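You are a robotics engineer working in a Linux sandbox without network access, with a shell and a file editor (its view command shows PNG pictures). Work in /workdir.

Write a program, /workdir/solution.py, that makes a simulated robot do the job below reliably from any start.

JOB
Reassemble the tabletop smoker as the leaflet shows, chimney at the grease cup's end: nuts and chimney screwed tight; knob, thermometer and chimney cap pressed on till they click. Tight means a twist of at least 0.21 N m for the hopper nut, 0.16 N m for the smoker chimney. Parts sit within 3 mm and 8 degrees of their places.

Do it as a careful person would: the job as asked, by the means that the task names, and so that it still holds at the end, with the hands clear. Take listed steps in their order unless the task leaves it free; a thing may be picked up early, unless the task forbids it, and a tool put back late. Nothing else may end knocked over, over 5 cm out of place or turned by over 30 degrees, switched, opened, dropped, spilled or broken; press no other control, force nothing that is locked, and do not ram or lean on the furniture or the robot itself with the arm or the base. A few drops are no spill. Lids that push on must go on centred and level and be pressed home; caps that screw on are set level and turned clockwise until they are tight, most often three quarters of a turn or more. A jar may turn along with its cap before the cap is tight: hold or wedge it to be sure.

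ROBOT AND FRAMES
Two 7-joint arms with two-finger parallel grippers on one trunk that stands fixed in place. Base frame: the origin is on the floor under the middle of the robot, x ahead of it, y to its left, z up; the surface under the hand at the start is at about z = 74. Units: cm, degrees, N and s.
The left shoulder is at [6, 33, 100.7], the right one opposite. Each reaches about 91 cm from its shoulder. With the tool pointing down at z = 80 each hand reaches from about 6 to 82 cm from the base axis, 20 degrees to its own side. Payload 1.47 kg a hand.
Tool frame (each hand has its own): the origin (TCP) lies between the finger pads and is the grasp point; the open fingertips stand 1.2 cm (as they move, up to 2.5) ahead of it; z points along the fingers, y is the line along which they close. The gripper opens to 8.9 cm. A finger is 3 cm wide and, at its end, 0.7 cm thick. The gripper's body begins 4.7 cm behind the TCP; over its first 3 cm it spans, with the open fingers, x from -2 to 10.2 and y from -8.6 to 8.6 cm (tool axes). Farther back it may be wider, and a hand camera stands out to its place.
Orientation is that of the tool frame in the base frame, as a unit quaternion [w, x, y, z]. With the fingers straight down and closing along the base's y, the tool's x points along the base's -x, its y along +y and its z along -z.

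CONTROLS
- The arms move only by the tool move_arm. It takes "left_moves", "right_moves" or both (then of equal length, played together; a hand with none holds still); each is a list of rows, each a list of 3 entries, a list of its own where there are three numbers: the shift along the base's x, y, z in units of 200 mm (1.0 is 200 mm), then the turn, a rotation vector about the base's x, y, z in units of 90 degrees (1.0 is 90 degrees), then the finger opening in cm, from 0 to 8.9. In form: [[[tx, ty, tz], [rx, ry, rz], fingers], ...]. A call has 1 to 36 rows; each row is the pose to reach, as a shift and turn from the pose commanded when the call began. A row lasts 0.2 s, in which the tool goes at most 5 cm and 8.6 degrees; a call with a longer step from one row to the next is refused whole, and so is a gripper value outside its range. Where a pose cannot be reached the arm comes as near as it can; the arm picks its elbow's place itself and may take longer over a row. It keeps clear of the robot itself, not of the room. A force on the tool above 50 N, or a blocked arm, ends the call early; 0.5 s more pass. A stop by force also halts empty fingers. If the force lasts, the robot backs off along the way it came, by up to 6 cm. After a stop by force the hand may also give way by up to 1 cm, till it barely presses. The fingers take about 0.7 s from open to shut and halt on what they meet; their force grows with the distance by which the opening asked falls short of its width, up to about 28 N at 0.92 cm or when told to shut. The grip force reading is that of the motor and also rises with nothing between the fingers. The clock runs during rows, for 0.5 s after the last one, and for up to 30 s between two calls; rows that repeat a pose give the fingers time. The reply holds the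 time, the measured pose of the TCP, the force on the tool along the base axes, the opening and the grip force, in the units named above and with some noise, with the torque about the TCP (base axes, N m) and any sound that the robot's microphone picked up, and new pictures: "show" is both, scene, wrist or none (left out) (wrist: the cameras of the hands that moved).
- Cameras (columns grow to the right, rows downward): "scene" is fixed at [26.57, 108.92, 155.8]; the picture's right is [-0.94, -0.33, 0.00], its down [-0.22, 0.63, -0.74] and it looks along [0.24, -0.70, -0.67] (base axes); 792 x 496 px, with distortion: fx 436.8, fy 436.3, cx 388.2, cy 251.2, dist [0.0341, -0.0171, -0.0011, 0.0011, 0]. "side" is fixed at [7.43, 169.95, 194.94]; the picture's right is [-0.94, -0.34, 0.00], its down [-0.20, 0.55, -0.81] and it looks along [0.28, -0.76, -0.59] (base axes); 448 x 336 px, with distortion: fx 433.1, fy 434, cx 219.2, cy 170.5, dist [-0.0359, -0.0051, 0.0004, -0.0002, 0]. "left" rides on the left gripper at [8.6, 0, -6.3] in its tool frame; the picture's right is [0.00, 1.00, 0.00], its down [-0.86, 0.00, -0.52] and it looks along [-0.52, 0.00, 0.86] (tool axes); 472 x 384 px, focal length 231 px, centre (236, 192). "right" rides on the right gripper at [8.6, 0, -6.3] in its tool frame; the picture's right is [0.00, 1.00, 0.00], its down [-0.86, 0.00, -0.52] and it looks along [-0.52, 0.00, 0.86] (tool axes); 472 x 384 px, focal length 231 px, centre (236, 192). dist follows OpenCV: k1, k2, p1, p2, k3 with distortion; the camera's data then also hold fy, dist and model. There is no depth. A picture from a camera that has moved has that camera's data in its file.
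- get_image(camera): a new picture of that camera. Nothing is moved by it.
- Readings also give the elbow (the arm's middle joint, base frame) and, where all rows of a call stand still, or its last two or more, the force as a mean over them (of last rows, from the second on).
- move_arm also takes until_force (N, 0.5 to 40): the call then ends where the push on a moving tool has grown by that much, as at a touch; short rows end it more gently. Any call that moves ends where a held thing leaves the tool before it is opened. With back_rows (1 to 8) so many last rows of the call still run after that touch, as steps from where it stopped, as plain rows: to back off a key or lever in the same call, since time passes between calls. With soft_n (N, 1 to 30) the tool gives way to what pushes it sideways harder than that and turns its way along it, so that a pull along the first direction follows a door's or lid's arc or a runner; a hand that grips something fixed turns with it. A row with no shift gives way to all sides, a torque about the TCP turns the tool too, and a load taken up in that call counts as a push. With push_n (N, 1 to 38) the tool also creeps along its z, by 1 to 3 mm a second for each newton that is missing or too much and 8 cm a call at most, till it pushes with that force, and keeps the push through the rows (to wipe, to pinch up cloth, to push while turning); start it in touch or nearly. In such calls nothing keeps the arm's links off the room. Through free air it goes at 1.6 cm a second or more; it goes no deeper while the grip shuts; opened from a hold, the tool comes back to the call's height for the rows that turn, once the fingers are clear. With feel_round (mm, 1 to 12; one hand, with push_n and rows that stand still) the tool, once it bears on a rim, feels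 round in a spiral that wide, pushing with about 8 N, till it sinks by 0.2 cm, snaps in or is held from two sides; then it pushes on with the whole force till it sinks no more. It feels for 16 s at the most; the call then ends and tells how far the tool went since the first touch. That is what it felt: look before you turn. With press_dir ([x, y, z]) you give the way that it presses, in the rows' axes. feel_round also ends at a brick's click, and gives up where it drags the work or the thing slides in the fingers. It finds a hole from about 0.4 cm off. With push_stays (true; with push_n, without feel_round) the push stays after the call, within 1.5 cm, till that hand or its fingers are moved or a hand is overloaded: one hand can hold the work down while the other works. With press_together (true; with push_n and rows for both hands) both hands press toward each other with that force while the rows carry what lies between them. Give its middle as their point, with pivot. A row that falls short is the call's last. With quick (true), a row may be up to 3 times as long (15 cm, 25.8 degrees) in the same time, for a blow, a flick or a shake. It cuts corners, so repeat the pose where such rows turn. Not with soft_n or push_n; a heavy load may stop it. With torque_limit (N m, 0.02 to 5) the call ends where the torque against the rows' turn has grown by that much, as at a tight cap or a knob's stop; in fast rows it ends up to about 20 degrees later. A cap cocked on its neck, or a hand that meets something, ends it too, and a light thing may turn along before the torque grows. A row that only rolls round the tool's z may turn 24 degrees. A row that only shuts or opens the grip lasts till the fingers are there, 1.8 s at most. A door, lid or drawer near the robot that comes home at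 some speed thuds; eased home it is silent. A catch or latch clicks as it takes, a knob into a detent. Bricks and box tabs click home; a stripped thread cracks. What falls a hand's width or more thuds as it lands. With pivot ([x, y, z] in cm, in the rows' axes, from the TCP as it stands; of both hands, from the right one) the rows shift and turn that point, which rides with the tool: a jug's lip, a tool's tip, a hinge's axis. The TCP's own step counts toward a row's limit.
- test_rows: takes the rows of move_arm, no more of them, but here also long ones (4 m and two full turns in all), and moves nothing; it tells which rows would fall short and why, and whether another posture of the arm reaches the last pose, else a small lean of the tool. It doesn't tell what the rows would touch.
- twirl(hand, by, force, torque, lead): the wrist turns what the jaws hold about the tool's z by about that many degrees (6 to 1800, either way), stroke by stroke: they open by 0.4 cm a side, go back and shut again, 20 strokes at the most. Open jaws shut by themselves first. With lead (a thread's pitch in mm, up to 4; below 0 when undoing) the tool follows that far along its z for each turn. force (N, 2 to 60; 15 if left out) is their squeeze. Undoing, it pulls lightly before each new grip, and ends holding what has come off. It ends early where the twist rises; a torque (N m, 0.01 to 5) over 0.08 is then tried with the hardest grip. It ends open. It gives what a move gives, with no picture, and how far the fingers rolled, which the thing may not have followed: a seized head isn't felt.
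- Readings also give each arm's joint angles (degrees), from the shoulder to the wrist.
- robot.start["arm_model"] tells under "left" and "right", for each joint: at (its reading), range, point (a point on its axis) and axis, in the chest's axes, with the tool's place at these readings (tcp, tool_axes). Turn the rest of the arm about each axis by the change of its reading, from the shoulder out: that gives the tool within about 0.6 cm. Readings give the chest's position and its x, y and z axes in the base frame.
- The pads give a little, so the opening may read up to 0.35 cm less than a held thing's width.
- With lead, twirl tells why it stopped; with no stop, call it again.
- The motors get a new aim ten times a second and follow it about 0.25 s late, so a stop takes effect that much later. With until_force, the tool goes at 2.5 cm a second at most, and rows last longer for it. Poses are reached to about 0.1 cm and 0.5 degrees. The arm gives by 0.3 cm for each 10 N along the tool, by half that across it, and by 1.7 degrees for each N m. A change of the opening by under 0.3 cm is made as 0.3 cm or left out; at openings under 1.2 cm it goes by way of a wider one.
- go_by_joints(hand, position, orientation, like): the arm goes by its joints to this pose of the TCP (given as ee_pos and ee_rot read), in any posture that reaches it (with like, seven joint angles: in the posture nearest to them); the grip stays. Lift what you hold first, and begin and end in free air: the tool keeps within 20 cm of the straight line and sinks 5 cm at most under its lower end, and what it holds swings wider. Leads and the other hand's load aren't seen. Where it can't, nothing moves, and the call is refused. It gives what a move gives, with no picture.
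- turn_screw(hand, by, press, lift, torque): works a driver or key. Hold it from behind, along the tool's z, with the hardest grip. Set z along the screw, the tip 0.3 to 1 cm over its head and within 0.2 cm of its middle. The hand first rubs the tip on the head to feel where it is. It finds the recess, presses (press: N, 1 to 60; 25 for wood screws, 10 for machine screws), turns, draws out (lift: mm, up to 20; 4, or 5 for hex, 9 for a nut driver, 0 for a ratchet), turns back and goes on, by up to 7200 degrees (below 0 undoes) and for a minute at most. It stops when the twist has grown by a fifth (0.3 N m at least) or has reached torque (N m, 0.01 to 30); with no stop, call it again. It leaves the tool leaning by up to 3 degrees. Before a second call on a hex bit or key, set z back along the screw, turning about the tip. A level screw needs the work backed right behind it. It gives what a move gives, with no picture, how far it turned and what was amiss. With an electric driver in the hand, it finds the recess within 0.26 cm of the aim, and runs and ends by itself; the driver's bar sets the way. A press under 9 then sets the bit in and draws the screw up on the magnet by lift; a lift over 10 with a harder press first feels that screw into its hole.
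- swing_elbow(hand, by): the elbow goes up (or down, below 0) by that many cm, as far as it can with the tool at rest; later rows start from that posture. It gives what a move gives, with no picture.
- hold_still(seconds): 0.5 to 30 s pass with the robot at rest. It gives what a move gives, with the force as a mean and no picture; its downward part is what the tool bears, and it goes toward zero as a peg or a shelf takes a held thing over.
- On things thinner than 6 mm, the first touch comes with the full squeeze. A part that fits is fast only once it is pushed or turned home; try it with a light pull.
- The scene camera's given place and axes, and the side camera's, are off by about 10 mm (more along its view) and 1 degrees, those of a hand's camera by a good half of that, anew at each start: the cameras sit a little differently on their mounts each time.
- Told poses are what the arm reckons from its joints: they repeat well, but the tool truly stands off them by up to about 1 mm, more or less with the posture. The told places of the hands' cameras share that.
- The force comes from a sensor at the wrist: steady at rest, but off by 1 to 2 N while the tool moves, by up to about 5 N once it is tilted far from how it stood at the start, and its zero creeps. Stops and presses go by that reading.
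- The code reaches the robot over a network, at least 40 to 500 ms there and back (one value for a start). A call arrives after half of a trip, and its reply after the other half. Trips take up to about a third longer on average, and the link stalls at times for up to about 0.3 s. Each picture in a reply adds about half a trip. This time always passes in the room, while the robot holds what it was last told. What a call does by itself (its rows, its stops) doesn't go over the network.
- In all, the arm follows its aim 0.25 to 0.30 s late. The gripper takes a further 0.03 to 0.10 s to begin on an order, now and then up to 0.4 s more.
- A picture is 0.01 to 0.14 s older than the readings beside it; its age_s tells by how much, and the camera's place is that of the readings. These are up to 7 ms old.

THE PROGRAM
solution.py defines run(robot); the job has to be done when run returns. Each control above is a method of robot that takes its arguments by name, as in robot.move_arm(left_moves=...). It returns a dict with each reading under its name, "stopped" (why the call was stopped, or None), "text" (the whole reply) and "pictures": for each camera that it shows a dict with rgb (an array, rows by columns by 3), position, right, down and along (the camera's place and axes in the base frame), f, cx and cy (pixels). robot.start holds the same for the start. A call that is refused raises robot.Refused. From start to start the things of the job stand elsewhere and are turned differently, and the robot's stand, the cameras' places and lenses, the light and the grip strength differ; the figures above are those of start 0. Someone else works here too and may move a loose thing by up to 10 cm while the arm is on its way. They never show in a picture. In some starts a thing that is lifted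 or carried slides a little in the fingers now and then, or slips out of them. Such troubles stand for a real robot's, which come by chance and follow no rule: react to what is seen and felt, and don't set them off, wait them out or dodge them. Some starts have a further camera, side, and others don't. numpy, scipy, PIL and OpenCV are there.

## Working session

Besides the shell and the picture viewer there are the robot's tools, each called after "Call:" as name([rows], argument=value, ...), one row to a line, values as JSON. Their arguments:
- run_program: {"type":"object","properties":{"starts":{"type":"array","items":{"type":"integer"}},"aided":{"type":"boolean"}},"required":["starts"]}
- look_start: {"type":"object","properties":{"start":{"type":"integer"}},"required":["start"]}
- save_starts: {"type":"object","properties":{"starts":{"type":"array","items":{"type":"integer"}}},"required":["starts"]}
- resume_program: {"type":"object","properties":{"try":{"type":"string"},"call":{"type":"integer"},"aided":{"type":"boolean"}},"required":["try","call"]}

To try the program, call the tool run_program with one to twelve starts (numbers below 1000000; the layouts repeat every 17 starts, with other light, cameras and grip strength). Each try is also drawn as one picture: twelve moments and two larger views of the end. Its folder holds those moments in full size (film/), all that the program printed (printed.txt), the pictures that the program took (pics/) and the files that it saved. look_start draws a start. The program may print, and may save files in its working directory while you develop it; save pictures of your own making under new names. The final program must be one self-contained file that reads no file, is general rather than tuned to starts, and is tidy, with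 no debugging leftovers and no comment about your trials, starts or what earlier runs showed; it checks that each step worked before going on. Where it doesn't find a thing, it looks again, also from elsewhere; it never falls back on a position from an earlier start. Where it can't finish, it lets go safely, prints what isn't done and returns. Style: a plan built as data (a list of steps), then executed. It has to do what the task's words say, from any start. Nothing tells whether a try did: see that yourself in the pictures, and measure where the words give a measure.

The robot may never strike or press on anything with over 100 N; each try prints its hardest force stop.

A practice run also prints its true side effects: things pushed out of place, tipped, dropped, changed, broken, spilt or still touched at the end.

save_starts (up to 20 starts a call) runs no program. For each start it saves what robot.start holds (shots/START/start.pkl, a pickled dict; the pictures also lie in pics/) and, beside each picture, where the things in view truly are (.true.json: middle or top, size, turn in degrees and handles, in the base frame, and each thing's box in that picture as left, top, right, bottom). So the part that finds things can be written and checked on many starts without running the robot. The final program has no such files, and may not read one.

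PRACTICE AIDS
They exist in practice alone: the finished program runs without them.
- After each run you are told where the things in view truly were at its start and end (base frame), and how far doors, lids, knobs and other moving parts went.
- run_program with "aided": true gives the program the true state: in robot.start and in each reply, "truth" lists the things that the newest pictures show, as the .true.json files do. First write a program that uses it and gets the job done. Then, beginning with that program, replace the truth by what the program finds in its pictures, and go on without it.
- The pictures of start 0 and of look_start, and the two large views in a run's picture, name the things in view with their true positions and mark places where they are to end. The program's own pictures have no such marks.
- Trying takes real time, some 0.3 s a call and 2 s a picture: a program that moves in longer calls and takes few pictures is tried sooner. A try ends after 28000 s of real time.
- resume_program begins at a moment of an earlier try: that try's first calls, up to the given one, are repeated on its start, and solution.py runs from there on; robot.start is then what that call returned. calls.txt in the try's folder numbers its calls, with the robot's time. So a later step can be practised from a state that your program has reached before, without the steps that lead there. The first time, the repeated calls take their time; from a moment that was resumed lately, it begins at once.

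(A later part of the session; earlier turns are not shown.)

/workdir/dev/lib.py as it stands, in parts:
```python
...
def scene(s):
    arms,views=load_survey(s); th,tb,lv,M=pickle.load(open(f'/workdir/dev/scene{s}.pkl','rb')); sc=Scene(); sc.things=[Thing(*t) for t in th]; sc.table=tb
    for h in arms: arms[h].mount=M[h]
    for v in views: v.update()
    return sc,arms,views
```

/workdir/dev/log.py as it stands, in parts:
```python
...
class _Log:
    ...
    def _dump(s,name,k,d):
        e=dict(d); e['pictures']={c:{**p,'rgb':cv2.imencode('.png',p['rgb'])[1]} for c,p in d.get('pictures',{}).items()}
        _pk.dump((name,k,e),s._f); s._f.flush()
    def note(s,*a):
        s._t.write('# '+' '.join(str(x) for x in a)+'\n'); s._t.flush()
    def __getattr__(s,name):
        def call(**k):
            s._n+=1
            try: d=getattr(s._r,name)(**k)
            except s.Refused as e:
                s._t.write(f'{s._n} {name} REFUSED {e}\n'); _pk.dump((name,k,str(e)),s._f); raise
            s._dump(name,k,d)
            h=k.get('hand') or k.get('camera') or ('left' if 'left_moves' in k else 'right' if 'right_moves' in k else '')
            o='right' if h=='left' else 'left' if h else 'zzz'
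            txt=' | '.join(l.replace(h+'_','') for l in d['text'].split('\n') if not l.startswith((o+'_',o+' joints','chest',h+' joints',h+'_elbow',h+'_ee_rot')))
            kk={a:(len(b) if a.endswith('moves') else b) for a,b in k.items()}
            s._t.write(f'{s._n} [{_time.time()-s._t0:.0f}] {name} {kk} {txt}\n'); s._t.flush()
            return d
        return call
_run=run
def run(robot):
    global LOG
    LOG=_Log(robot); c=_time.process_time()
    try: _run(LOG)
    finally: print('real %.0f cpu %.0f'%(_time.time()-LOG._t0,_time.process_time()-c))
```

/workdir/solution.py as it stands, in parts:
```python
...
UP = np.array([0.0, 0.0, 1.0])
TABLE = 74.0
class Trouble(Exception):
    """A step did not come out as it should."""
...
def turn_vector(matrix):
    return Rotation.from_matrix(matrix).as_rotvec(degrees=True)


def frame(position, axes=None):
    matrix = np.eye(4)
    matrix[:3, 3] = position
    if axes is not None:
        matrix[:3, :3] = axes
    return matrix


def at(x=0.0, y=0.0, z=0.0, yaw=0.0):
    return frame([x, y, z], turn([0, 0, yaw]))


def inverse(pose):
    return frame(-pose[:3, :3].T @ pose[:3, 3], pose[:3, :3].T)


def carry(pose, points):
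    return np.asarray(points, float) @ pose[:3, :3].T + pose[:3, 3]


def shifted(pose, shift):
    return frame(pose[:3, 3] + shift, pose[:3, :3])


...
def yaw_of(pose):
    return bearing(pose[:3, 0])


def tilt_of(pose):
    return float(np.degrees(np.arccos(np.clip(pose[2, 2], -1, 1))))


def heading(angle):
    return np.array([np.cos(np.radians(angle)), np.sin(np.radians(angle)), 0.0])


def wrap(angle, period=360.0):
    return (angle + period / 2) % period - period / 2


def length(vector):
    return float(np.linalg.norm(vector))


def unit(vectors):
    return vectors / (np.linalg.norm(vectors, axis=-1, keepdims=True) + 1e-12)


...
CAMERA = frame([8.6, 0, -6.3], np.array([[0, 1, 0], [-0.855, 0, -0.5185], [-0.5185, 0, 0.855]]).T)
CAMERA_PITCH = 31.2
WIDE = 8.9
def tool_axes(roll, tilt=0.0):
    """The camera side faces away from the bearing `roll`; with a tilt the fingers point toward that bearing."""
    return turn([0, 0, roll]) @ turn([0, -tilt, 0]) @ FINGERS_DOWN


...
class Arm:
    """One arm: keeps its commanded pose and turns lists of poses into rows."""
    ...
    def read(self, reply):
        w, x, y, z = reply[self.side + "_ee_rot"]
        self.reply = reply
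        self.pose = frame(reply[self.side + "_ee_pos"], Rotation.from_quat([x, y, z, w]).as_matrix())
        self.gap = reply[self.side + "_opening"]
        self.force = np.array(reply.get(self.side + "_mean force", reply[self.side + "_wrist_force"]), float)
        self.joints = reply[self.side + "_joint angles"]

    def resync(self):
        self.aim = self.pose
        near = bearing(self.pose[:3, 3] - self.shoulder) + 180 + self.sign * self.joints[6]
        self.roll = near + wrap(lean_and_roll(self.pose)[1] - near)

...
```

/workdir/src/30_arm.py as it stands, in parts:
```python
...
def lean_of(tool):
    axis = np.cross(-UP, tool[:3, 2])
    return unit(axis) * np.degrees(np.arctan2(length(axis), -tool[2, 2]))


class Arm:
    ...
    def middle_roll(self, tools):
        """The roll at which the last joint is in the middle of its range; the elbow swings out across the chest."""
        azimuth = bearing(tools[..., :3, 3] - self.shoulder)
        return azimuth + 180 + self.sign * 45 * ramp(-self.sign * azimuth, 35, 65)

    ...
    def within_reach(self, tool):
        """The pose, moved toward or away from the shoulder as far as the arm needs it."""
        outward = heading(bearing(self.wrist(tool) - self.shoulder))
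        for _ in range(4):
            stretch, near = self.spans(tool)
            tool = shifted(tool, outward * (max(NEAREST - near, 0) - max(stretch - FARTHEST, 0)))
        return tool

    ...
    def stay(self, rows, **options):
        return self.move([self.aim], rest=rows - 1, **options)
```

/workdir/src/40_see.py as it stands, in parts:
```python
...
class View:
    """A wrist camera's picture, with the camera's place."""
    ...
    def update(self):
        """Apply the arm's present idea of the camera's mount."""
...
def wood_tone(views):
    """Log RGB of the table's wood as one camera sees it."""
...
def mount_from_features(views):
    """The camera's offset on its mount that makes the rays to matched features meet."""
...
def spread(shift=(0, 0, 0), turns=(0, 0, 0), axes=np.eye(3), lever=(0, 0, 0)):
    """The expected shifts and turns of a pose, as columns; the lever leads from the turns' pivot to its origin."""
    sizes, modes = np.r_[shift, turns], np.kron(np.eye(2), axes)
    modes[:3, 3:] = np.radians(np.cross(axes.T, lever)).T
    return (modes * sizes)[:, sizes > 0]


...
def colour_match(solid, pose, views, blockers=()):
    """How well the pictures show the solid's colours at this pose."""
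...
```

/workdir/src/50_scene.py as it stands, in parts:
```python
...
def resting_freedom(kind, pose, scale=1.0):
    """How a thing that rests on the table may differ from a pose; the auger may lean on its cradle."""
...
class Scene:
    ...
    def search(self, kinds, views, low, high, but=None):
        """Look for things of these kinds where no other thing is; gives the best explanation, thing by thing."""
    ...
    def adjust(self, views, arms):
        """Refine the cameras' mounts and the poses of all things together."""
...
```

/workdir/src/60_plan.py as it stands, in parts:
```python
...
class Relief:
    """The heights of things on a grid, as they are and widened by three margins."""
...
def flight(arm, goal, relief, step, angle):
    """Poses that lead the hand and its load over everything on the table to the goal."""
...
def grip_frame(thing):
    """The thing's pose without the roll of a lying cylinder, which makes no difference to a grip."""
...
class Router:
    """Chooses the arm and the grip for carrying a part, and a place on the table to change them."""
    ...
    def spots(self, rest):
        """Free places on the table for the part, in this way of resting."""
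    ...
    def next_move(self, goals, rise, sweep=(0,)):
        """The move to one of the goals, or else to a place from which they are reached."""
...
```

```bash
cd /workdir && cat > src/70_job.py <<'E'


# ---------------------------------------------------------------- the plan
# Each step seats a part on its host. `rise` is the height over the seat from which it goes straight down,
# `click` marks a press fit and `torque` (N m) a thread.

Step = namedtuple("Step", "kind host seat rise click torque", defaults=(False, 0.0))
PLAN = [
    Step("knob", "smoker", at(28.3, -7.3, 6.9), 2.0, click=True),
    Step("fan", "smoker", at(28.25, 8.25, 6.85), 2.2),
    Step("motor", "smoker", at(28.3, 0, 6.85), 2.0),
    Step("auger", "smoker", at(19.5, 0, 5.8), 3.0),
    Step("hopper", "smoker", at(19.5, 0, 6.95), 3.2),
    Step("nut", "smoker", at(19.5, 9.2, 14.15), 3.0, torque=0.3),
    Step("nut", "smoker", at(19.5, -9.2, 14.15), 3.0, torque=0.3),
    Step("guard", "hopper", at(z=6.15), 3.8),
    Step("cover", "hopper", at(z=8.6), 1.8),
    Step("cup", "smoker", at(-16.8, 0, 2.7), 2.8),
    Step("pot", "smoker", at(z=2.9), 2.0),
    Step("plate", "pot", at(z=0.25), 4.2),
    Step("baffle", "smoker", at(z=2.9), 5.0),
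    Step("pan", "smoker", at(z=9.4), 4.8),
    Step("grate", "smoker", at(6.4, 0, 11.6), 2.8),
    Step("grate", "smoker", at(-6.4, 0, 11.6), 2.8),
    Step("hood", "smoker", at(0, 0, 13.4, 180), 2.0),
    Step("thermometer", "hood", at(-8.8, 1.2, 4.16), 3.8, click=True),
    Step("chimney", "hood", at(9.2, -1.2, 6.7), 2.2, torque=0.24),
    Step("cap", "chimney", at(z=7.0), 2.2, click=True),
]

# Where the left arm's camera looks from: x, y, z, roll and pitch. The right arm's views mirror them.
FIRST_VIEWS = [(42, 62, 107, 130, 5), (42, 38, 107, 160, 20), (42, 12, 107, 90, 5), (60, 2, 109, 145, -8),
               (63, 18, 107, 230, -5), (72, 16, 107, 170, -22), (72, 36, 107, 190, -15), (66, 60, 107, 200, -15)]


def camera_at(x, y, z, roll, pitch):
    """The tool pose that puts the camera there; with a pitch it looks toward the bearing `roll`."""
    return frame([x, y, z], tool_axes(roll, pitch - CAMERA_PITCH) @ CAMERA[:3, :3]) @ inverse(CAMERA)


def turned_about(pose, point, angle):
    return at(*point, yaw=angle) @ at(*-point) @ pose


class Job:
    def __init__(self, robot):
        self.robot, self.scene = robot, Scene()
        self.arms = [Arm(robot, side) for side in ("left", "right")]

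    # ---- moving and looking

    def fly(self, arm, goal, opening=None, over=False):
        """Bring the hand to a pose, or with `over` as near above it as there is room."""
        for other in self.arms:
            if other is not arm and not other.parked:
                self.park(other)
        self.travel(arm, goal, opening, over)

    def travel(self, arm, goal, opening=None, over=False):
        step, angle = (4.0, 7.0) if arm.load else (6.0, 14.0)
        arm.opening = opening or arm.opening
        path = flight(arm, goal, Relief(self.scene.blockers(arm.load)), step, angle)
        if not arm.move(path[:-1] if over else path, None, 1.2 * step, 1.15 * angle, quick=not arm.load):
            raise Trouble(f"the {arm.side} hand was stopped on its way: {arm.reply['stopped']}")

    def park(self, arm):
        self.travel(arm, frame([32, arm.sign * 58, 104], tool_axes(180 + arm.sign * 20)))
        arm.parked = True

    def look(self, arm):
        arm.stay(2, show="wrist")
        return View(arm)

    def approach(self, arm, hover):
        """Go to a pose by way of one that has the camera above it; gives the pictures from both."""
        aside = unit(hover[:3, 0] * [1, 1, 0])
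        self.fly(arm, arm.within_reach(shifted(hover, 3 * UP - 6 * aside)), None if arm.load else WIDE, over=True)
        first = self.look(arm)
        self.travel(arm, hover)
        return [first, self.look(arm)]

    def sweep(self, places):
        views = []
        for arm in self.arms:
            for x, y, z, roll, pitch in places:
                self.fly(arm, arm.within_reach(camera_at(x, arm.sign * y, z, arm.sign * roll, pitch)), over=True)
                views.append(self.look(arm))
        return views

    def survey(self):
        views = self.sweep(FIRST_VIEWS)
        for arm in self.arms:
            own = [view for view in views if view.arm is arm]
            arm.mount = mount_from_features(own)
            for view in own:
                view.update()
            arm.wood = wood_tone(own)
        missing = self.scene.survey(views)
        self.scene.adjust(views, self.arms)
        LOG.note("missing", missing, "level %.2f" % self.scene.level, [(t.kind, round(t.score, 2)) for t in self.scene.things])
        LOG.keep("survey", self)

    def relocate(self, thing, arm):
        """Find a thing that is not where it was."""
        middle, views = thing.middle, []
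        roll = arm.middle_roll(thing.pose)
        for swing in (0, 70, -70):
            x, y, _ = middle - 6 * heading(roll + swing)
            self.fly(arm, arm.within_reach(camera_at(x, y, TABLE + 29, roll + swing, 12)), WIDE, over=True)
            views.append(self.look(arm))
        reach = 16 + thing.solid.radius
        found = self.scene.search([thing.kind], views, middle[:2] - reach, middle[:2] + reach, thing)
        LOG.note("relocate", thing.kind, [(t.score, t.pose[:3, 3] - thing.pose[:3, 3]) for t in found])
        if not found:
            raise Trouble(f"the {thing.kind} is not to be found")
        thing.pose = found[0].pose

    # ---- carrying

    def take(self, thing, move):
        """Grip a thing and lift it; tells whether it lay as expected."""
        arm, solid, blockers = move.arm, thing.solid, self.scene.blockers(thing)
        expected = grip_frame(thing) @ move.grip
        views = self.approach(arm, shifted(expected, HOVER * UP))
        LOG.keep("take", self, thing, views)
        old = thing.pose
        pose, _ = fit(solid, thing.pose, views, resting_freedom(thing.kind, thing.pose), blockers)
        pose, edges = fit(solid, pose, views, np.c_[resting_freedom(thing.kind, pose, 0.5), spread((0, 0, 0.1))], blockers, 6)
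        colour = colour_match(solid, pose, views, blockers)
        LOG.note("take", thing.kind, arm.side, "tilt %.0f cost %.1f" % (length(lean_of(expected)), move.cost), "edges %.2f colour %.2f" % (edges, colour),
                 "moved", (pose[:3, 3] - old[:3, 3]).round(2), "%.1f" % wrap(yaw_of(pose) - yaw_of(old)))
        if edges * (0.3 + 0.7 * colour) < 0.2:
            self.relocate(thing, arm)
            return False
        if not RESTS[thing.kind][0][1] and tilt_of(pose) < 20:
            pose = frame(pose[:3, 3], old[:3, :3])
        thing.pose = pose
        tool = grip_frame(thing) @ move.grip
        arm.move([shifted(tool, 3.5 * UP)], move.width + (LET_GO_BY if thing.fitted else OPEN_BY), rest=3)
        if not arm.move([tool], step=0.4, until_force=6):
            arm.move([shifted(arm.aim, HOVER * UP)])
            self.relocate(thing, arm)
            return False
        arm.move([tool], max(move.width - 1.3, 0))
        view = self.look(arm)
        thing.hold, thing.width, arm.load = inverse(move.grip) @ inverse(grip_frame(thing)) @ thing.pose, move.width, thing
        LOG.keep("grip", self, thing, [view])
        LOG.note("gap %.2f of %.2f" % (arm.gap, move.width), "force", arm.force)
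        thing.seen, _ = self.in_hand(arm, view)
        if abs(arm.gap - move.width + 0.15) > 0.45:
            self.let_go(arm, HOVER)
            self.relocate(thing, arm)
            return False
        thing.fitted = False
        if not arm.move([shifted(tool, 1.0 * UP), shifted(tool, 4 * UP)], step=1.0):
            raise Trouble(f"the {thing.kind} was not lifted: {arm.reply['stopped']}")
        return True

    def in_hand(self, arm, view):
        """How the held thing appears in the tool's frame."""
        thing = arm.load
        pose = view.tool @ thing.hold
        freedom = spread((0.25, 0.03, 0.25), (1, 3, 1), view.tool[:3, :3], pose[:3, 3] - carry(view.tool, 1.5 * UP))
        pose, edges = fit(thing.solid, pose, [view], freedom, self.scene.blockers(thing))
        change = inverse(view.tool) @ pose @ inverse(thing.hold)
        LOG.note("in hand", thing.kind, "edges %.2f" % edges, (carry(change, 1.5 * UP) - 1.5 * UP).round(2), turn_vector(change[:3, :3]).round(1))
        return inverse(view.tool) @ pose, edges

    def let_go(self, arm, rise):
        thing = arm.load
        thing.pose = arm.pose @ thing.hold
        arm.stay(3, opening=max(arm.gap + 0.15, thing.width) + LET_GO_BY)
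        arm.load = None
        arm.move([shifted(arm.aim, 2.5 * UP)], step=0.8)
        arm.move([arm.within_reach(shifted(arm.aim, (rise - 2.5) * UP))])

    def lower(self, arm, tool, force=4.0, beyond=0.35):
        """Go down to a pose until the load bears on something; gives how far above the pose that is."""
        height = arm.aim[2, 3] - tool[2, 3]
        heights = np.r_[np.arange(height, 0.4, -0.25), np.arange(min(height, 0.4), -beyond, -0.1)]
        arm.move([shifted(tool, h * UP) for h in heights], until_force=force)
        return arm.pose[2, 3] - tool[2, 3]

    def set_down(self, thing, move):
        """Put the held thing on the table."""
        arm = move.arm
        views = self.approach(arm, shifted(move.goal @ move.grip, 3 * UP))
        LOG.keep("down", self, thing, views)
        self.in_hand(arm, views[-1])
        short = self.lower(arm, move.goal @ move.grip)
        LOG.note("set down", thing.kind, "short %.2f" % short)
        self.let_go(arm, HOVER)
        thing.pose = shifted(thing.pose, -short * UP)

    def seat(self, thing, move, step, host):
        """Put the held thing in its place on the host."""
        arm, place = move.arm, inverse(host.pose) @ move.goal @ move.grip
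        views = self.approach(arm, shifted(host.pose @ place, step.rise * UP))
        LOG.keep("seat", self, thing, views, host)
        self.in_hand(arm, views[0])
        self.in_hand(arm, views[-1])
        blockers = self.scene.blockers(thing, host) + [(thing.solid, view.tool @ thing.hold) for view in views]
        pose, edges = fit(host.solid, host.pose, views, spread((0.12, 0.12, 0.1), (0, 0, 0.3)), blockers, 6)
        LOG.note("host", host.kind, "edges %.2f" % edges, ((pose @ place)[:3, 3] - (host.pose @ place)[:3, 3]).round(2), "yaw %.2f" % wrap(yaw_of(pose) - yaw_of(host.pose)))
        tool = pose @ place
        arm.move([shifted(tool, step.rise * UP)])
        short = self.lower(arm, tool)
        LOG.note("SEAT", thing.kind, "short %.2f" % short, arm.force, arm.reply["stopped"])
        if short > 0.3:
            arm.stay(2, push_n=25 if step.click else 8, feel_round=3, press_dir=[0, 0, -1])
            arm.resync()
            short = arm.pose[2, 3] - tool[2, 3]
            LOG.note("FEEL", thing.kind, "short %.2f" % short, (arm.pose[:2, 3] - tool[:2, 3]).round(2))
        if step.click:
            arm.move([shifted(arm.aim, -2 * UP)], step=0.1, until_force=32)
            LOG.note("PRESS", thing.kind, "short %.2f" % (arm.pose[2, 3] - tool[2, 3]))
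            arm.move([shifted(arm.pose, 0.05 * UP)])
        if step.torque:
            for _ in range(2):
                arm.read(self.robot.twirl(hand=arm.side, by=720, force=20, torque=step.torque, lead=1.25))
                arm.resync()
                LOG.note("TWIRL", thing.kind, "short %.2f" % (arm.pose[2, 3] - tool[2, 3]))
                if "tight" in arm.reply["text"] or "twist" in arm.reply["text"]:
                    break
        self.let_go(arm, HOVER)
        thing.pose, thing.fitted = pose @ inverse(host.pose) @ move.goal @ move.grip @ thing.hold, True
        arm.stay(3, opening=WIDE)
        views = [self.look(arm)]
        self.travel(arm, arm.within_reach(shifted(arm.aim, 2 * UP - 6 * unit(arm.aim[:3, 0] * [1, 1, 0]))), over=True)
        views.append(self.look(arm))
        LOG.keep("check", self, thing, views, host)
        found, edges = fit(thing.solid, thing.pose, views, spread((0.2, 0.2, 0.3), (2, 2, 2)), self.scene.blockers(thing))
        LOG.note("CHECK", thing.kind, "edges %.2f" % edges, (found[:3, 3] - thing.pose[:3, 3]).round(2), turn_vector(found[:3, :3] @ thing.pose[:3, :3].T).round(1))
        thing.pose = thing.pose @ inverse(pose) @ host.pose if False else thing.pose

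    def install(self, step):
        host = self.scene.all(step.host)[0]
        loose = [thing for thing in self.scene.all(step.kind) if not thing.fitted]
        if not loose:
            raise Trouble(f"the {step.kind} was not found")
        thing = loose[0]
        goals = [host.pose @ step.seat @ at(yaw=a) for a in range(0, 360, RESTS[step.kind][0][1] or 20)]
        for _ in range(6):
            router = Router(self.scene, self.arms, thing)
            if thing.kind == "chimney" and tilt_of(thing.pose) > 60:
                move, last = router.next_move([spot @ at(yaw=a) for spot in router.spots(UPRIGHT) for a in range(0, 360, 30)], HOVER)[0], False
            else:
                move, last = router.next_move(goals, step.rise, (0, 45, 90) if step.torque else (0,))
            if not self.take(thing, move):
                continue
            if last:
                return self.seat(thing, move, step, host)
            self.set_down(thing, move)
        raise Trouble(f"the {step.kind} did not get to its place")


def run(robot):
    job = Job(robot)
    job.survey()
    for step in PLAN:
        try:
            job.install(step)
        except Trouble as trouble:
            print(trouble)
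            LOG.note("TROUBLE", trouble)
            for arm in job.arms:
                if arm.load:
                    job.let_go(arm, HOVER)
    for arm in job.arms:
        job.park(arm)
E
python - <<'E'
s=open('/workdir/dev/log.py').read()
s=s.replace("    def __getattr__","""    def keep(s,name,job,thing=None,views=(),host=None):
        T=job.scene.things
        _pk.dump(('keep',name,dict(n=s._n,things=[(t.kind,t.pose,t.fitted) for t in T],thing=T.index(thing) if thing in T else None,host=T.index(host) if host in T else None,hold=getattr(thing,'hold',None),
          table=job.scene.table,level=job.scene.level,arms={a.side:(a.mount,a.wood) for a in job.arms},views=[(v.arm.side,v.tool,v.gap,v.told,v.focal,v.centre,cv2.imencode('.png',v.rgb)[1]) for v in views])),s._f); s._f.flush()
    def __getattr__""")
s=s.replace("        e=dict(d); e['pictures']={c:{**p,'rgb':cv2.imencode('.png',p['rgb'])[1]} for c,p in d.get('pictures',{}).items()}","        e=dict(d); e['pictures']={c:{**p,'rgb':cv2.imencode('.png',p['rgb'])[1]} for c,p in d.get('pictures',{}).items() if s._n<45}")
s=s.replace("    try: _run(LOG)\n","    np.set_printoptions(suppress=True,linewidth=200)\n    try: _run(LOG)\n")
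open('/workdir/dev/log.py','w').write(s)
E
cat > build.sh <<'E'
cat src/[0-8]*.py dev/log.py > solution.py
E
sh build.sh; python -c "import solution"; df -h /workdir | tail -1; du -sh runs
```

```text
/dev/vda        252G  1.9G   80G   3% /
420M	runs
```

Call:
run_program(starts=[0,1,4,5,9,10])

```text
start 0: the program ran to its end; ended at 1159 s after 500 calls; force stops 0; side effects: none; picture: runs/012_start0/film.png
truly, at the start (base frame, cm): pellet auger middle [47.4, -35.0, 75.2], turned 153.0 degrees; auger motor middle [38.9, 5.6, 76.3], turned -162.0 degrees; draft fan middle [34.5, 31.6, 76.8], turned -61.0 degrees; small pellet hopper middle [55.1, -21.6, 78.5], turned -97.0 degrees; hopper guard middle [60.6, -43.6, 75.2], turned 112.0 degrees; hopper cover middle [40.2, -46.1, 75.5], turned 168.0 degrees; fire pot middle [35.1, 40.3, 75.8], turned -143.0 degrees; burn plate middle [37.4, 24.5, 76.0], turned -95.0 degrees; heat baffle middle [36.5, 51.9, 77.1], turned -176.0 degrees; small drip pan middle [53.0, 56.6, 74.9], turned -86.0 degrees; half grate middle [78.4, -22.4, 75.2], turned -89.0 degrees; half grate middle [84.3, -40.6, 75.2], turned -60.0 degrees; grease cup middle [43.5, 14.3, 76.4], turned 67.0 degrees; smoker hood middle [87.6, 59.6, 79.5], turned 59.0 degrees; control knob middle [51.9, -45.6, 74.9], turned 175.0 degrees; hopper nut middle [38.8, -26.6, 74.7], turned -100.0 degrees
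truly, at the end (base frame, cm): pellet auger middle [47.4, -35.0, 75.2], turned 153.0 degrees; auger motor middle [61.0, -9.3, 83.9], turned 90.0 degrees; draft fan middle [47.9, 19.2, 76.8], turned -69.0 degrees; small pellet hopper middle [60.7, -0.5, 85.1], turned -70.0 degrees; hopper guard middle [58.9, -0.8, 87.1], turned 110.0 degrees; hopper cover middle [58.5, -2.0, 90.9], turned -69.0 degrees; fire pot middle [59.9, 18.9, 78.8], turned 174.0 degrees; burn plate middle [60.0, 18.9, 79.4], turned -103.0 degrees; heat baffle middle [59.2, 18.9, 80.5], turned 99.0 degrees; small drip pan middle [60.3, 19.1, 85.4], turned 92.0 degrees; half grate middle [59.7, 12.6, 87.6], turned -89.0 degrees; half grate middle [58.8, 25.1, 87.9], turned -89.0 degrees; grease cup middle [58.2, 36.1, 81.0], turned 41.0 degrees; smoker hood middle [58.5, 19.1, 92.8], turned -90.0 degrees; control knob middle [54.7, -9.6, 81.9], turned -148.0 degrees; hopper nut middle [46.9, -13.9, 74.7], turned -68.0 degrees
the left hand was stopped on its way: stopped in row 9 (left hand): the held thing left the tool; the commanded pose is now the measured one
the auger was not found
the right hand was stopped on its way: stopped in row 8 (right hand): the held thing left the tool; the commanded pose is now the measured one
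no arm can bring the thermometer to its place
real 1996 cpu 30

start 1: the program ran to its end; ended at 1495 s after 675 calls; force stops 0; side effects: none; picture: runs/012_start1/film.png
truly, at the start (base frame, cm): pellet auger middle [30.9, 0.1, 75.2], turned 106.0 degrees; auger motor middle [38.3, 5.4, 76.3], turned -118.0 degrees; draft fan middle [28.5, -13.4, 76.8], turned -159.0 degrees; small pellet hopper middle [51.1, -27.5, 78.5], turned -89.0 degrees; hopper guard middle [61.3, -41.4, 75.2], turned 14.0 degrees; hopper cover middle [44.7, -45.0, 75.5], turned 110.0 degrees; fire pot middle [35.8, 34.6, 75.8], turned 59.0 degrees; burn plate middle [28.7, 14.3, 76.0], turned -122.0 degrees; heat baffle middle [34.8, 49.5, 77.1], turned -80.0 degrees; small drip pan middle [54.7, 49.9, 74.9], turned -98.0 degrees; half grate middle [83.8, -27.7, 75.2], turned -21.0 degrees; half grate middle [78.9, -49.7, 75.2], turned 75.0 degrees; grease cup middle [31.0, 23.8, 76.4], turned -104.0 degrees; smoker hood middle [83.0, 50.4, 79.5], turned 12.0 degrees; control knob middle [30.3, -53.4, 74.9], turned 73.0 degrees; hopper nut middle [30.7, -33.8, 74.7], turned -161.0 degrees
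truly, at the end (base frame, cm): pellet auger middle [55.1, -5.6, 79.9], turned 90.0 degrees; auger motor middle [54.9, -14.4, 83.3], turned -90.0 degrees; draft fan middle [63.2, -14.3, 84.4], turned 90.0 degrees; small pellet hopper middle [50.7, -27.6, 78.5], turned -85.0 degrees; hopper guard middle [50.7, -27.7, 81.3], turned 96.0 degrees; hopper cover middle [50.7, -27.6, 84.1], turned 96.0 degrees; fire pot middle [55.1, 14.1, 78.8], turned -12.0 degrees; burn plate middle [55.2, 14.1, 79.4], turned -152.0 degrees; heat baffle middle [55.0, 14.0, 80.1], turned 90.0 degrees; small drip pan middle [55.0, 14.1, 84.5], turned 90.0 degrees; half grate middle [55.0, 7.5, 86.8], turned 90.0 degrees; half grate middle [53.0, 11.9, 88.9], turned 90.0 degrees; grease cup middle [54.9, 30.8, 79.2], turned 7.0 degrees; smoker hood middle [54.9, 13.9, 92.9], turned -91.0 degrees; control knob middle [47.7, -14.3, 82.0], turned 136.0 degrees; hopper nut middle [64.2, -5.5, 89.6], turned 70.0 degrees
the hopper did not get to its place
the right hand was stopped on its way: None
the right hand was stopped on its way: None
real 2084 cpu 36

start 4: the program crashed; ended at 921 s after 447 calls; force stops 0; side effects: none; picture: runs/012_start4/film.png
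truly, at the start (base frame, cm): pellet auger middle [27.8, -18.0, 75.2], turned 106.0 degrees; auger motor middle [30.2, -3.5, 76.3], turned -177.0 degrees; draft fan middle [36.0, 2.4, 76.8], turned 12.0 degrees; small pellet hopper middle [50.3, -27.5, 78.5], turned -91.0 degrees; hopper guard middle [62.8, -44.4, 75.2], turned -70.0 degrees; hopper cover middle [38.7, -50.1, 75.5], turned -57.0 degrees; fire pot middle [32.1, 22.1, 75.8], turned -155.0 degrees; burn plate middle [31.7, 31.3, 76.0], turned -167.0 degrees; heat baffle middle [32.9, 43.8, 77.1], turned -88.0 degrees; small drip pan middle [48.9, 50.4, 74.9], turned -90.0 degrees; half grate middle [75.6, -27.1, 75.2], turned -97.0 degrees; half grate middle [79.3, -44.4, 75.2], turned -89.0 degrees; grease cup middle [32.7, 9.7, 76.4], turned 129.0 degrees; smoker hood middle [80.6, 49.2, 79.5], turned -73.0 degrees; control knob middle [40.6, -37.9, 74.9], turned -151.0 degrees; hopper nut middle [33.5, -25.2, 74.7], turned 88.0 degrees
truly, at the end (base frame, cm): pellet auger middle [55.1, -5.4, 79.9], turned -90.0 degrees; auger motor middle [55.0, -14.4, 83.3], turned 90.0 degrees; draft fan middle [63.2, -14.3, 83.8], turned 90.0 degrees; small pellet hopper middle [55.1, -5.5, 85.9], turned -90.0 degrees; hopper guard middle [55.1, -5.4, 88.7], turned -90.0 degrees; hopper cover middle [55.2, -5.5, 91.5], turned -90.0 degrees; fire pot middle [55.0, 14.1, 78.8], turned 154.0 degrees; burn plate middle [55.0, 14.1, 79.4], turned 123.0 degrees; heat baffle middle [55.0, 14.1, 80.1], turned 90.0 degrees; small drip pan middle [55.0, 14.0, 84.5], turned 90.0 degrees; half grate middle [55.0, 20.4, 86.8], turned -90.0 degrees; half grate middle [55.0, 7.6, 86.8], turned -90.0 degrees; grease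 cup middle [55.0, 30.9, 79.2], turned 78.0 degrees; smoker hood middle [55.2, 14.0, 92.3], turned -90.0 degrees; control knob middle [47.7, -14.3, 82.0], turned -122.0 degrees; hopper nut middle [64.2, -5.5, 89.5], turned 142.0 degrees
the right hand was stopped on its way: None
the right hand was stopped on its way: None
no arm can bring the cap to its place
real 1460 cpu 29
Traceback (most recent call last):
  File "solution.py", line 1451, in run
    try: _run(LOG)
         ~~~~^^^^^
  File "solution.py", line 1415, in run
    job.park(arm)
    ~~~~~~~~^^^^^
  File "solution.py", line 1212, in park
    self.travel(arm, frame([32, arm.sign * 58, 104], tool_axes(180 + arm.sign * 20)))
    ~~~~~~~~~~~^^^^^^^^^^^^^^^^^^^^^^^^^^^^^^^^^^^^^^^^^^^^^^^^^^^^^^^^^^^^^^^^^^^^^^
  File "solution.py", line 1209, in travel
    raise Trouble(f"the {arm.side} hand was stopped on its way: {arm.reply['stopped']}")
<run_path>.Trouble: the right hand was stopped on its way: None

start 5: the program crashed; ended at 940 s after 401 calls; force stops 0; side effects: none; picture: runs/012_start5/film.png
truly, at the start (base frame, cm): pellet auger middle [31.6, -7.5, 75.5], turned 57.0 degrees; auger motor middle [33.6, 9.4, 76.3], turned -74.0 degrees; draft fan middle [26.1, 7.0, 76.8], turned 100.0 degrees; small pellet hopper middle [42.9, -21.8, 78.5], turned -86.0 degrees; hopper guard middle [53.0, -41.8, 75.2], turned -84.0 degrees; hopper cover middle [30.7, -38.1, 75.5], turned 129.0 degrees; fire pot middle [27.5, 34.6, 75.8], turned -51.0 degrees; burn plate middle [22.9, 17.4, 76.0], turned -90.0 degrees; heat baffle middle [28.3, 50.7, 77.1], turned -90.0 degrees; small drip pan middle [47.9, 57.4, 74.9], turned -92.0 degrees; half grate middle [66.3, -23.3, 75.2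], turned -101.0 degrees; half grate middle [75.1, -42.8, 75.2], turned -59.0 degrees; grease cup middle [33.4, 24.1, 76.4], turned -88.0 degrees; smoker hood middle [74.5, 57.9, 79.5], turned 47.0 degrees; control knob middle [43.0, -33.8, 74.9], turned -142.0 degrees; hopper nut middle [22.6, -11.5, 74.7], turned 174.0 degrees
truly, at the end (base frame, cm): pellet auger middle [50.2, -0.2, 80.6], turned 88.0 degrees; auger motor middle [49.9, -9.2, 83.3], turned 90.0 degrees; draft fan middle [58.2, -9.4, 83.8], turned 90.0 degrees; small pellet hopper middle [50.1, -0.4, 86.0], turned -90.0 degrees; hopper guard middle [50.1, -0.9, 88.7], turned -91.0 degrees; hopper cover middle [35.8, -22.0, 75.5], turned 165.0 degrees; fire pot middle [34.5, 28.3, 75.8], turned -1.0 degrees; burn plate middle [37.5, 16.6, 75.4], turned 52.0 degrees; heat baffle middle [50.0, 19.1, 80.1], turned 90.0 degrees; small drip pan middle [50.0, 19.1, 84.5], turned 90.0 degrees; half grate middle [45.9, 22.1, 88.2], turned -91.0 degrees; half grate middle [50.1, 12.5, 86.8], turned -90.0 degrees; grease cup middle [50.0, 35.8, 79.2], turned 145.0 degrees; smoker hood middle [74.5, 57.9, 79.5], turned 47.0 degrees; control knob middle [42.7, -9.3, 81.9], turned -46.0 degrees; hopper nut middle [40.8, -0.5, 89.5], turned -130.0 degrees
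the right hand was stopped on its way: stopped in row 9 (right hand): the held thing left the tool; the commanded pose is now the measured one
the left hand was stopped on its way: stopped in row 9 (left hand): the held thing left the tool; the commanded pose is now the measured one
the right hand was stopped on its way: None
the right hand was stopped on its way: None
no arm can bring the thermometer to its place
no arm can bring the chimney to its place
no arm can bring the cap to its place
real 1448 cpu 26
Traceback (most recent call last):
  File "solution.py", line 1451, in run
    try: _run(LOG)
         ~~~~^^^^^
  File "solution.py", line 1415, in run
    job.park(arm)
    ~~~~~~~~^^^^^
  File "solution.py", line 1212, in park
    self.travel(arm, frame([32, arm.sign * 58, 104], tool_axes(180 + arm.sign * 20)))
    ~~~~~~~~~~~^^^^^^^^^^^^^^^^^^^^^^^^^^^^^^^^^^^^^^^^^^^^^^^^^^^^^^^^^^^^^^^^^^^^^^
  File "solution.py", line 1209, in travel
    raise Trouble(f"the {arm.side} hand was stopped on its way: {arm.reply['stopped']}")
<run_path>.Trouble: the right hand was stopped on its way: None

start 9: the program ran to its end; ended at 1401 s after 626 calls; force stops 1, the hardest at 50 N; side effects: none; picture: runs/012_start9/film.png
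truly, at the start (base frame, cm): pellet auger middle [33.5, -13.5, 76.0], turned -90.0 degrees; auger motor middle [34.4, 1.3, 76.3], turned 59.0 degrees; draft fan middle [39.9, -8.1, 76.8], turned 138.0 degrees; small pellet hopper middle [51.0, -28.3, 78.5], turned -81.0 degrees; hopper guard middle [59.9, -47.4, 75.2], turned -78.0 degrees; hopper cover middle [39.3, -49.0, 75.5], turned 129.0 degrees; fire pot middle [32.2, 30.9, 75.8], turned -96.0 degrees; burn plate middle [35.9, 20.6, 76.0], turned -124.0 degrees; heat baffle middle [33.7, 43.3, 77.1], turned -91.0 degrees; small drip pan middle [50.4, 48.3, 74.9], turned -91.0 degrees; half grate middle [78.7, -25.4, 75.2], turned -95.0 degrees; half grate middle [76.6, -42.4, 75.2], turned -86.0 degrees; grease cup middle [33.2, 11.5, 76.4], turned 71.0 degrees; smoker hood middle [75.9, 57.0, 79.5], turned 116.0 degrees; control knob middle [28.2, -35.4, 74.9], turned -50.0 degrees; hopper nut middle [29.1, -28.7, 74.7], turned -58.0 degrees
truly, at the end (base frame, cm): pellet auger middle [55.0, -4.8, 81.1], turned 91.0 degrees; auger motor middle [55.1, -14.3, 83.3], turned 90.0 degrees; draft fan middle [63.3, -14.3, 83.8], turned -90.0 degrees; small pellet hopper middle [54.9, -5.3, 86.1], turned -90.0 degrees; hopper guard middle [54.9, -6.0, 88.7], turned -90.0 degrees; hopper cover middle [54.8, -6.1, 91.5], turned 90.0 degrees; fire pot middle [55.0, 14.1, 78.8], turned -166.0 degrees; heat baffle middle [55.0, 13.9, 80.1], turned 90.0 degrees; small drip pan middle [55.0, 14.0, 84.5], turned 90.0 degrees; half grate middle [55.0, 20.3, 86.8], turned -90.0 degrees; half grate middle [55.1, 7.6, 86.8], turned -90.0 degrees; grease cup middle [54.9, 30.8, 79.2], turned 22.0 degrees; smoker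 hood middle [53.9, 13.9, 92.6], turned -90.0 degrees; control knob middle [47.7, -14.3, 81.9], turned -16.0 degrees; hopper nut middle [45.8, -5.5, 89.5], turned -5.0 degrees; hopper nut middle [64.2, -5.5, 89.5], turned 85.0 degrees
the thermometer did not get to its place
real 2196 cpu 33

start 10: the program ran to its end; ended at 1438 s after 524 calls; force stops 0; side effects: none; picture: runs/012_start10/film.png
truly, at the start (base frame, cm): pellet auger middle [32.6, -7.6, 75.6], turned -31.0 degrees; auger motor middle [38.4, 10.6, 76.3], turned 163.0 degrees; draft fan middle [36.8, 3.2, 76.8], turned -135.0 degrees; small pellet hopper middle [47.8, -23.7, 78.5], turned -90.0 degrees; hopper guard middle [54.8, -37.1, 75.2], turned -89.0 degrees; hopper cover middle [44.0, -36.7, 75.5], turned -93.0 degrees; fire pot middle [37.2, 37.7, 75.8], turned 65.0 degrees; burn plate middle [30.6, 29.5, 76.0], turned -4.0 degrees; heat baffle middle [34.0, 51.2, 77.1], turned -84.0 degrees; small drip pan middle [50.3, 56.2, 74.9], turned -95.0 degrees; half grate middle [74.4, -26.4, 75.2], turned -89.0 degrees; half grate middle [71.8, -46.1, 75.2], turned -133.0 degrees; grease cup middle [37.8, 20.5, 76.4], turned -114.0 degrees; smoker hood middle [78.0, 53.6, 79.5], turned 10.0 degrees; control knob middle [31.9, -42.2, 74.9], turned 60.0 degrees; hopper nut middle [32.2, -20.5, 74.7], turned -155.0 degrees
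truly, at the end (base frame, cm): pellet auger middle [54.9, -0.6, 79.9], turned 90.0 degrees; auger motor middle [55.1, -9.2, 83.3], turned 90.0 degrees; draft fan middle [63.2, -9.4, 83.8], turned -90.0 degrees; small pellet hopper middle [54.9, -0.4, 85.9], turned -90.0 degrees; hopper guard middle [55.0, -0.4, 88.7], turned -90.0 degrees; hopper cover middle [55.0, -0.5, 91.5], turned -90.0 degrees; fire pot middle [55.1, 18.9, 78.8], turned -5.0 degrees; burn plate middle [55.1, 18.9, 79.4], turned -73.0 degrees; heat baffle middle [55.0, 18.9, 80.1], turned 90.0 degrees; small drip pan middle [55.0, 19.0, 84.5], turned 90.0 degrees; half grate middle [55.1, 12.6, 86.8], turned -90.0 degrees; half grate middle [55.0, 25.3, 86.8], turned -90.0 degrees; grease cup middle [55.0, 35.8, 79.2], turned -146.0 degrees; smoker hood middle [55.0, 19.2, 92.3], turned -90.0 degrees; control knob middle [47.7, -9.3, 82.0], turned 105.0 degrees; hopper nut middle [64.2, -0.5, 89.5], turned -93.0 degrees
real 2366 cpu 30
```

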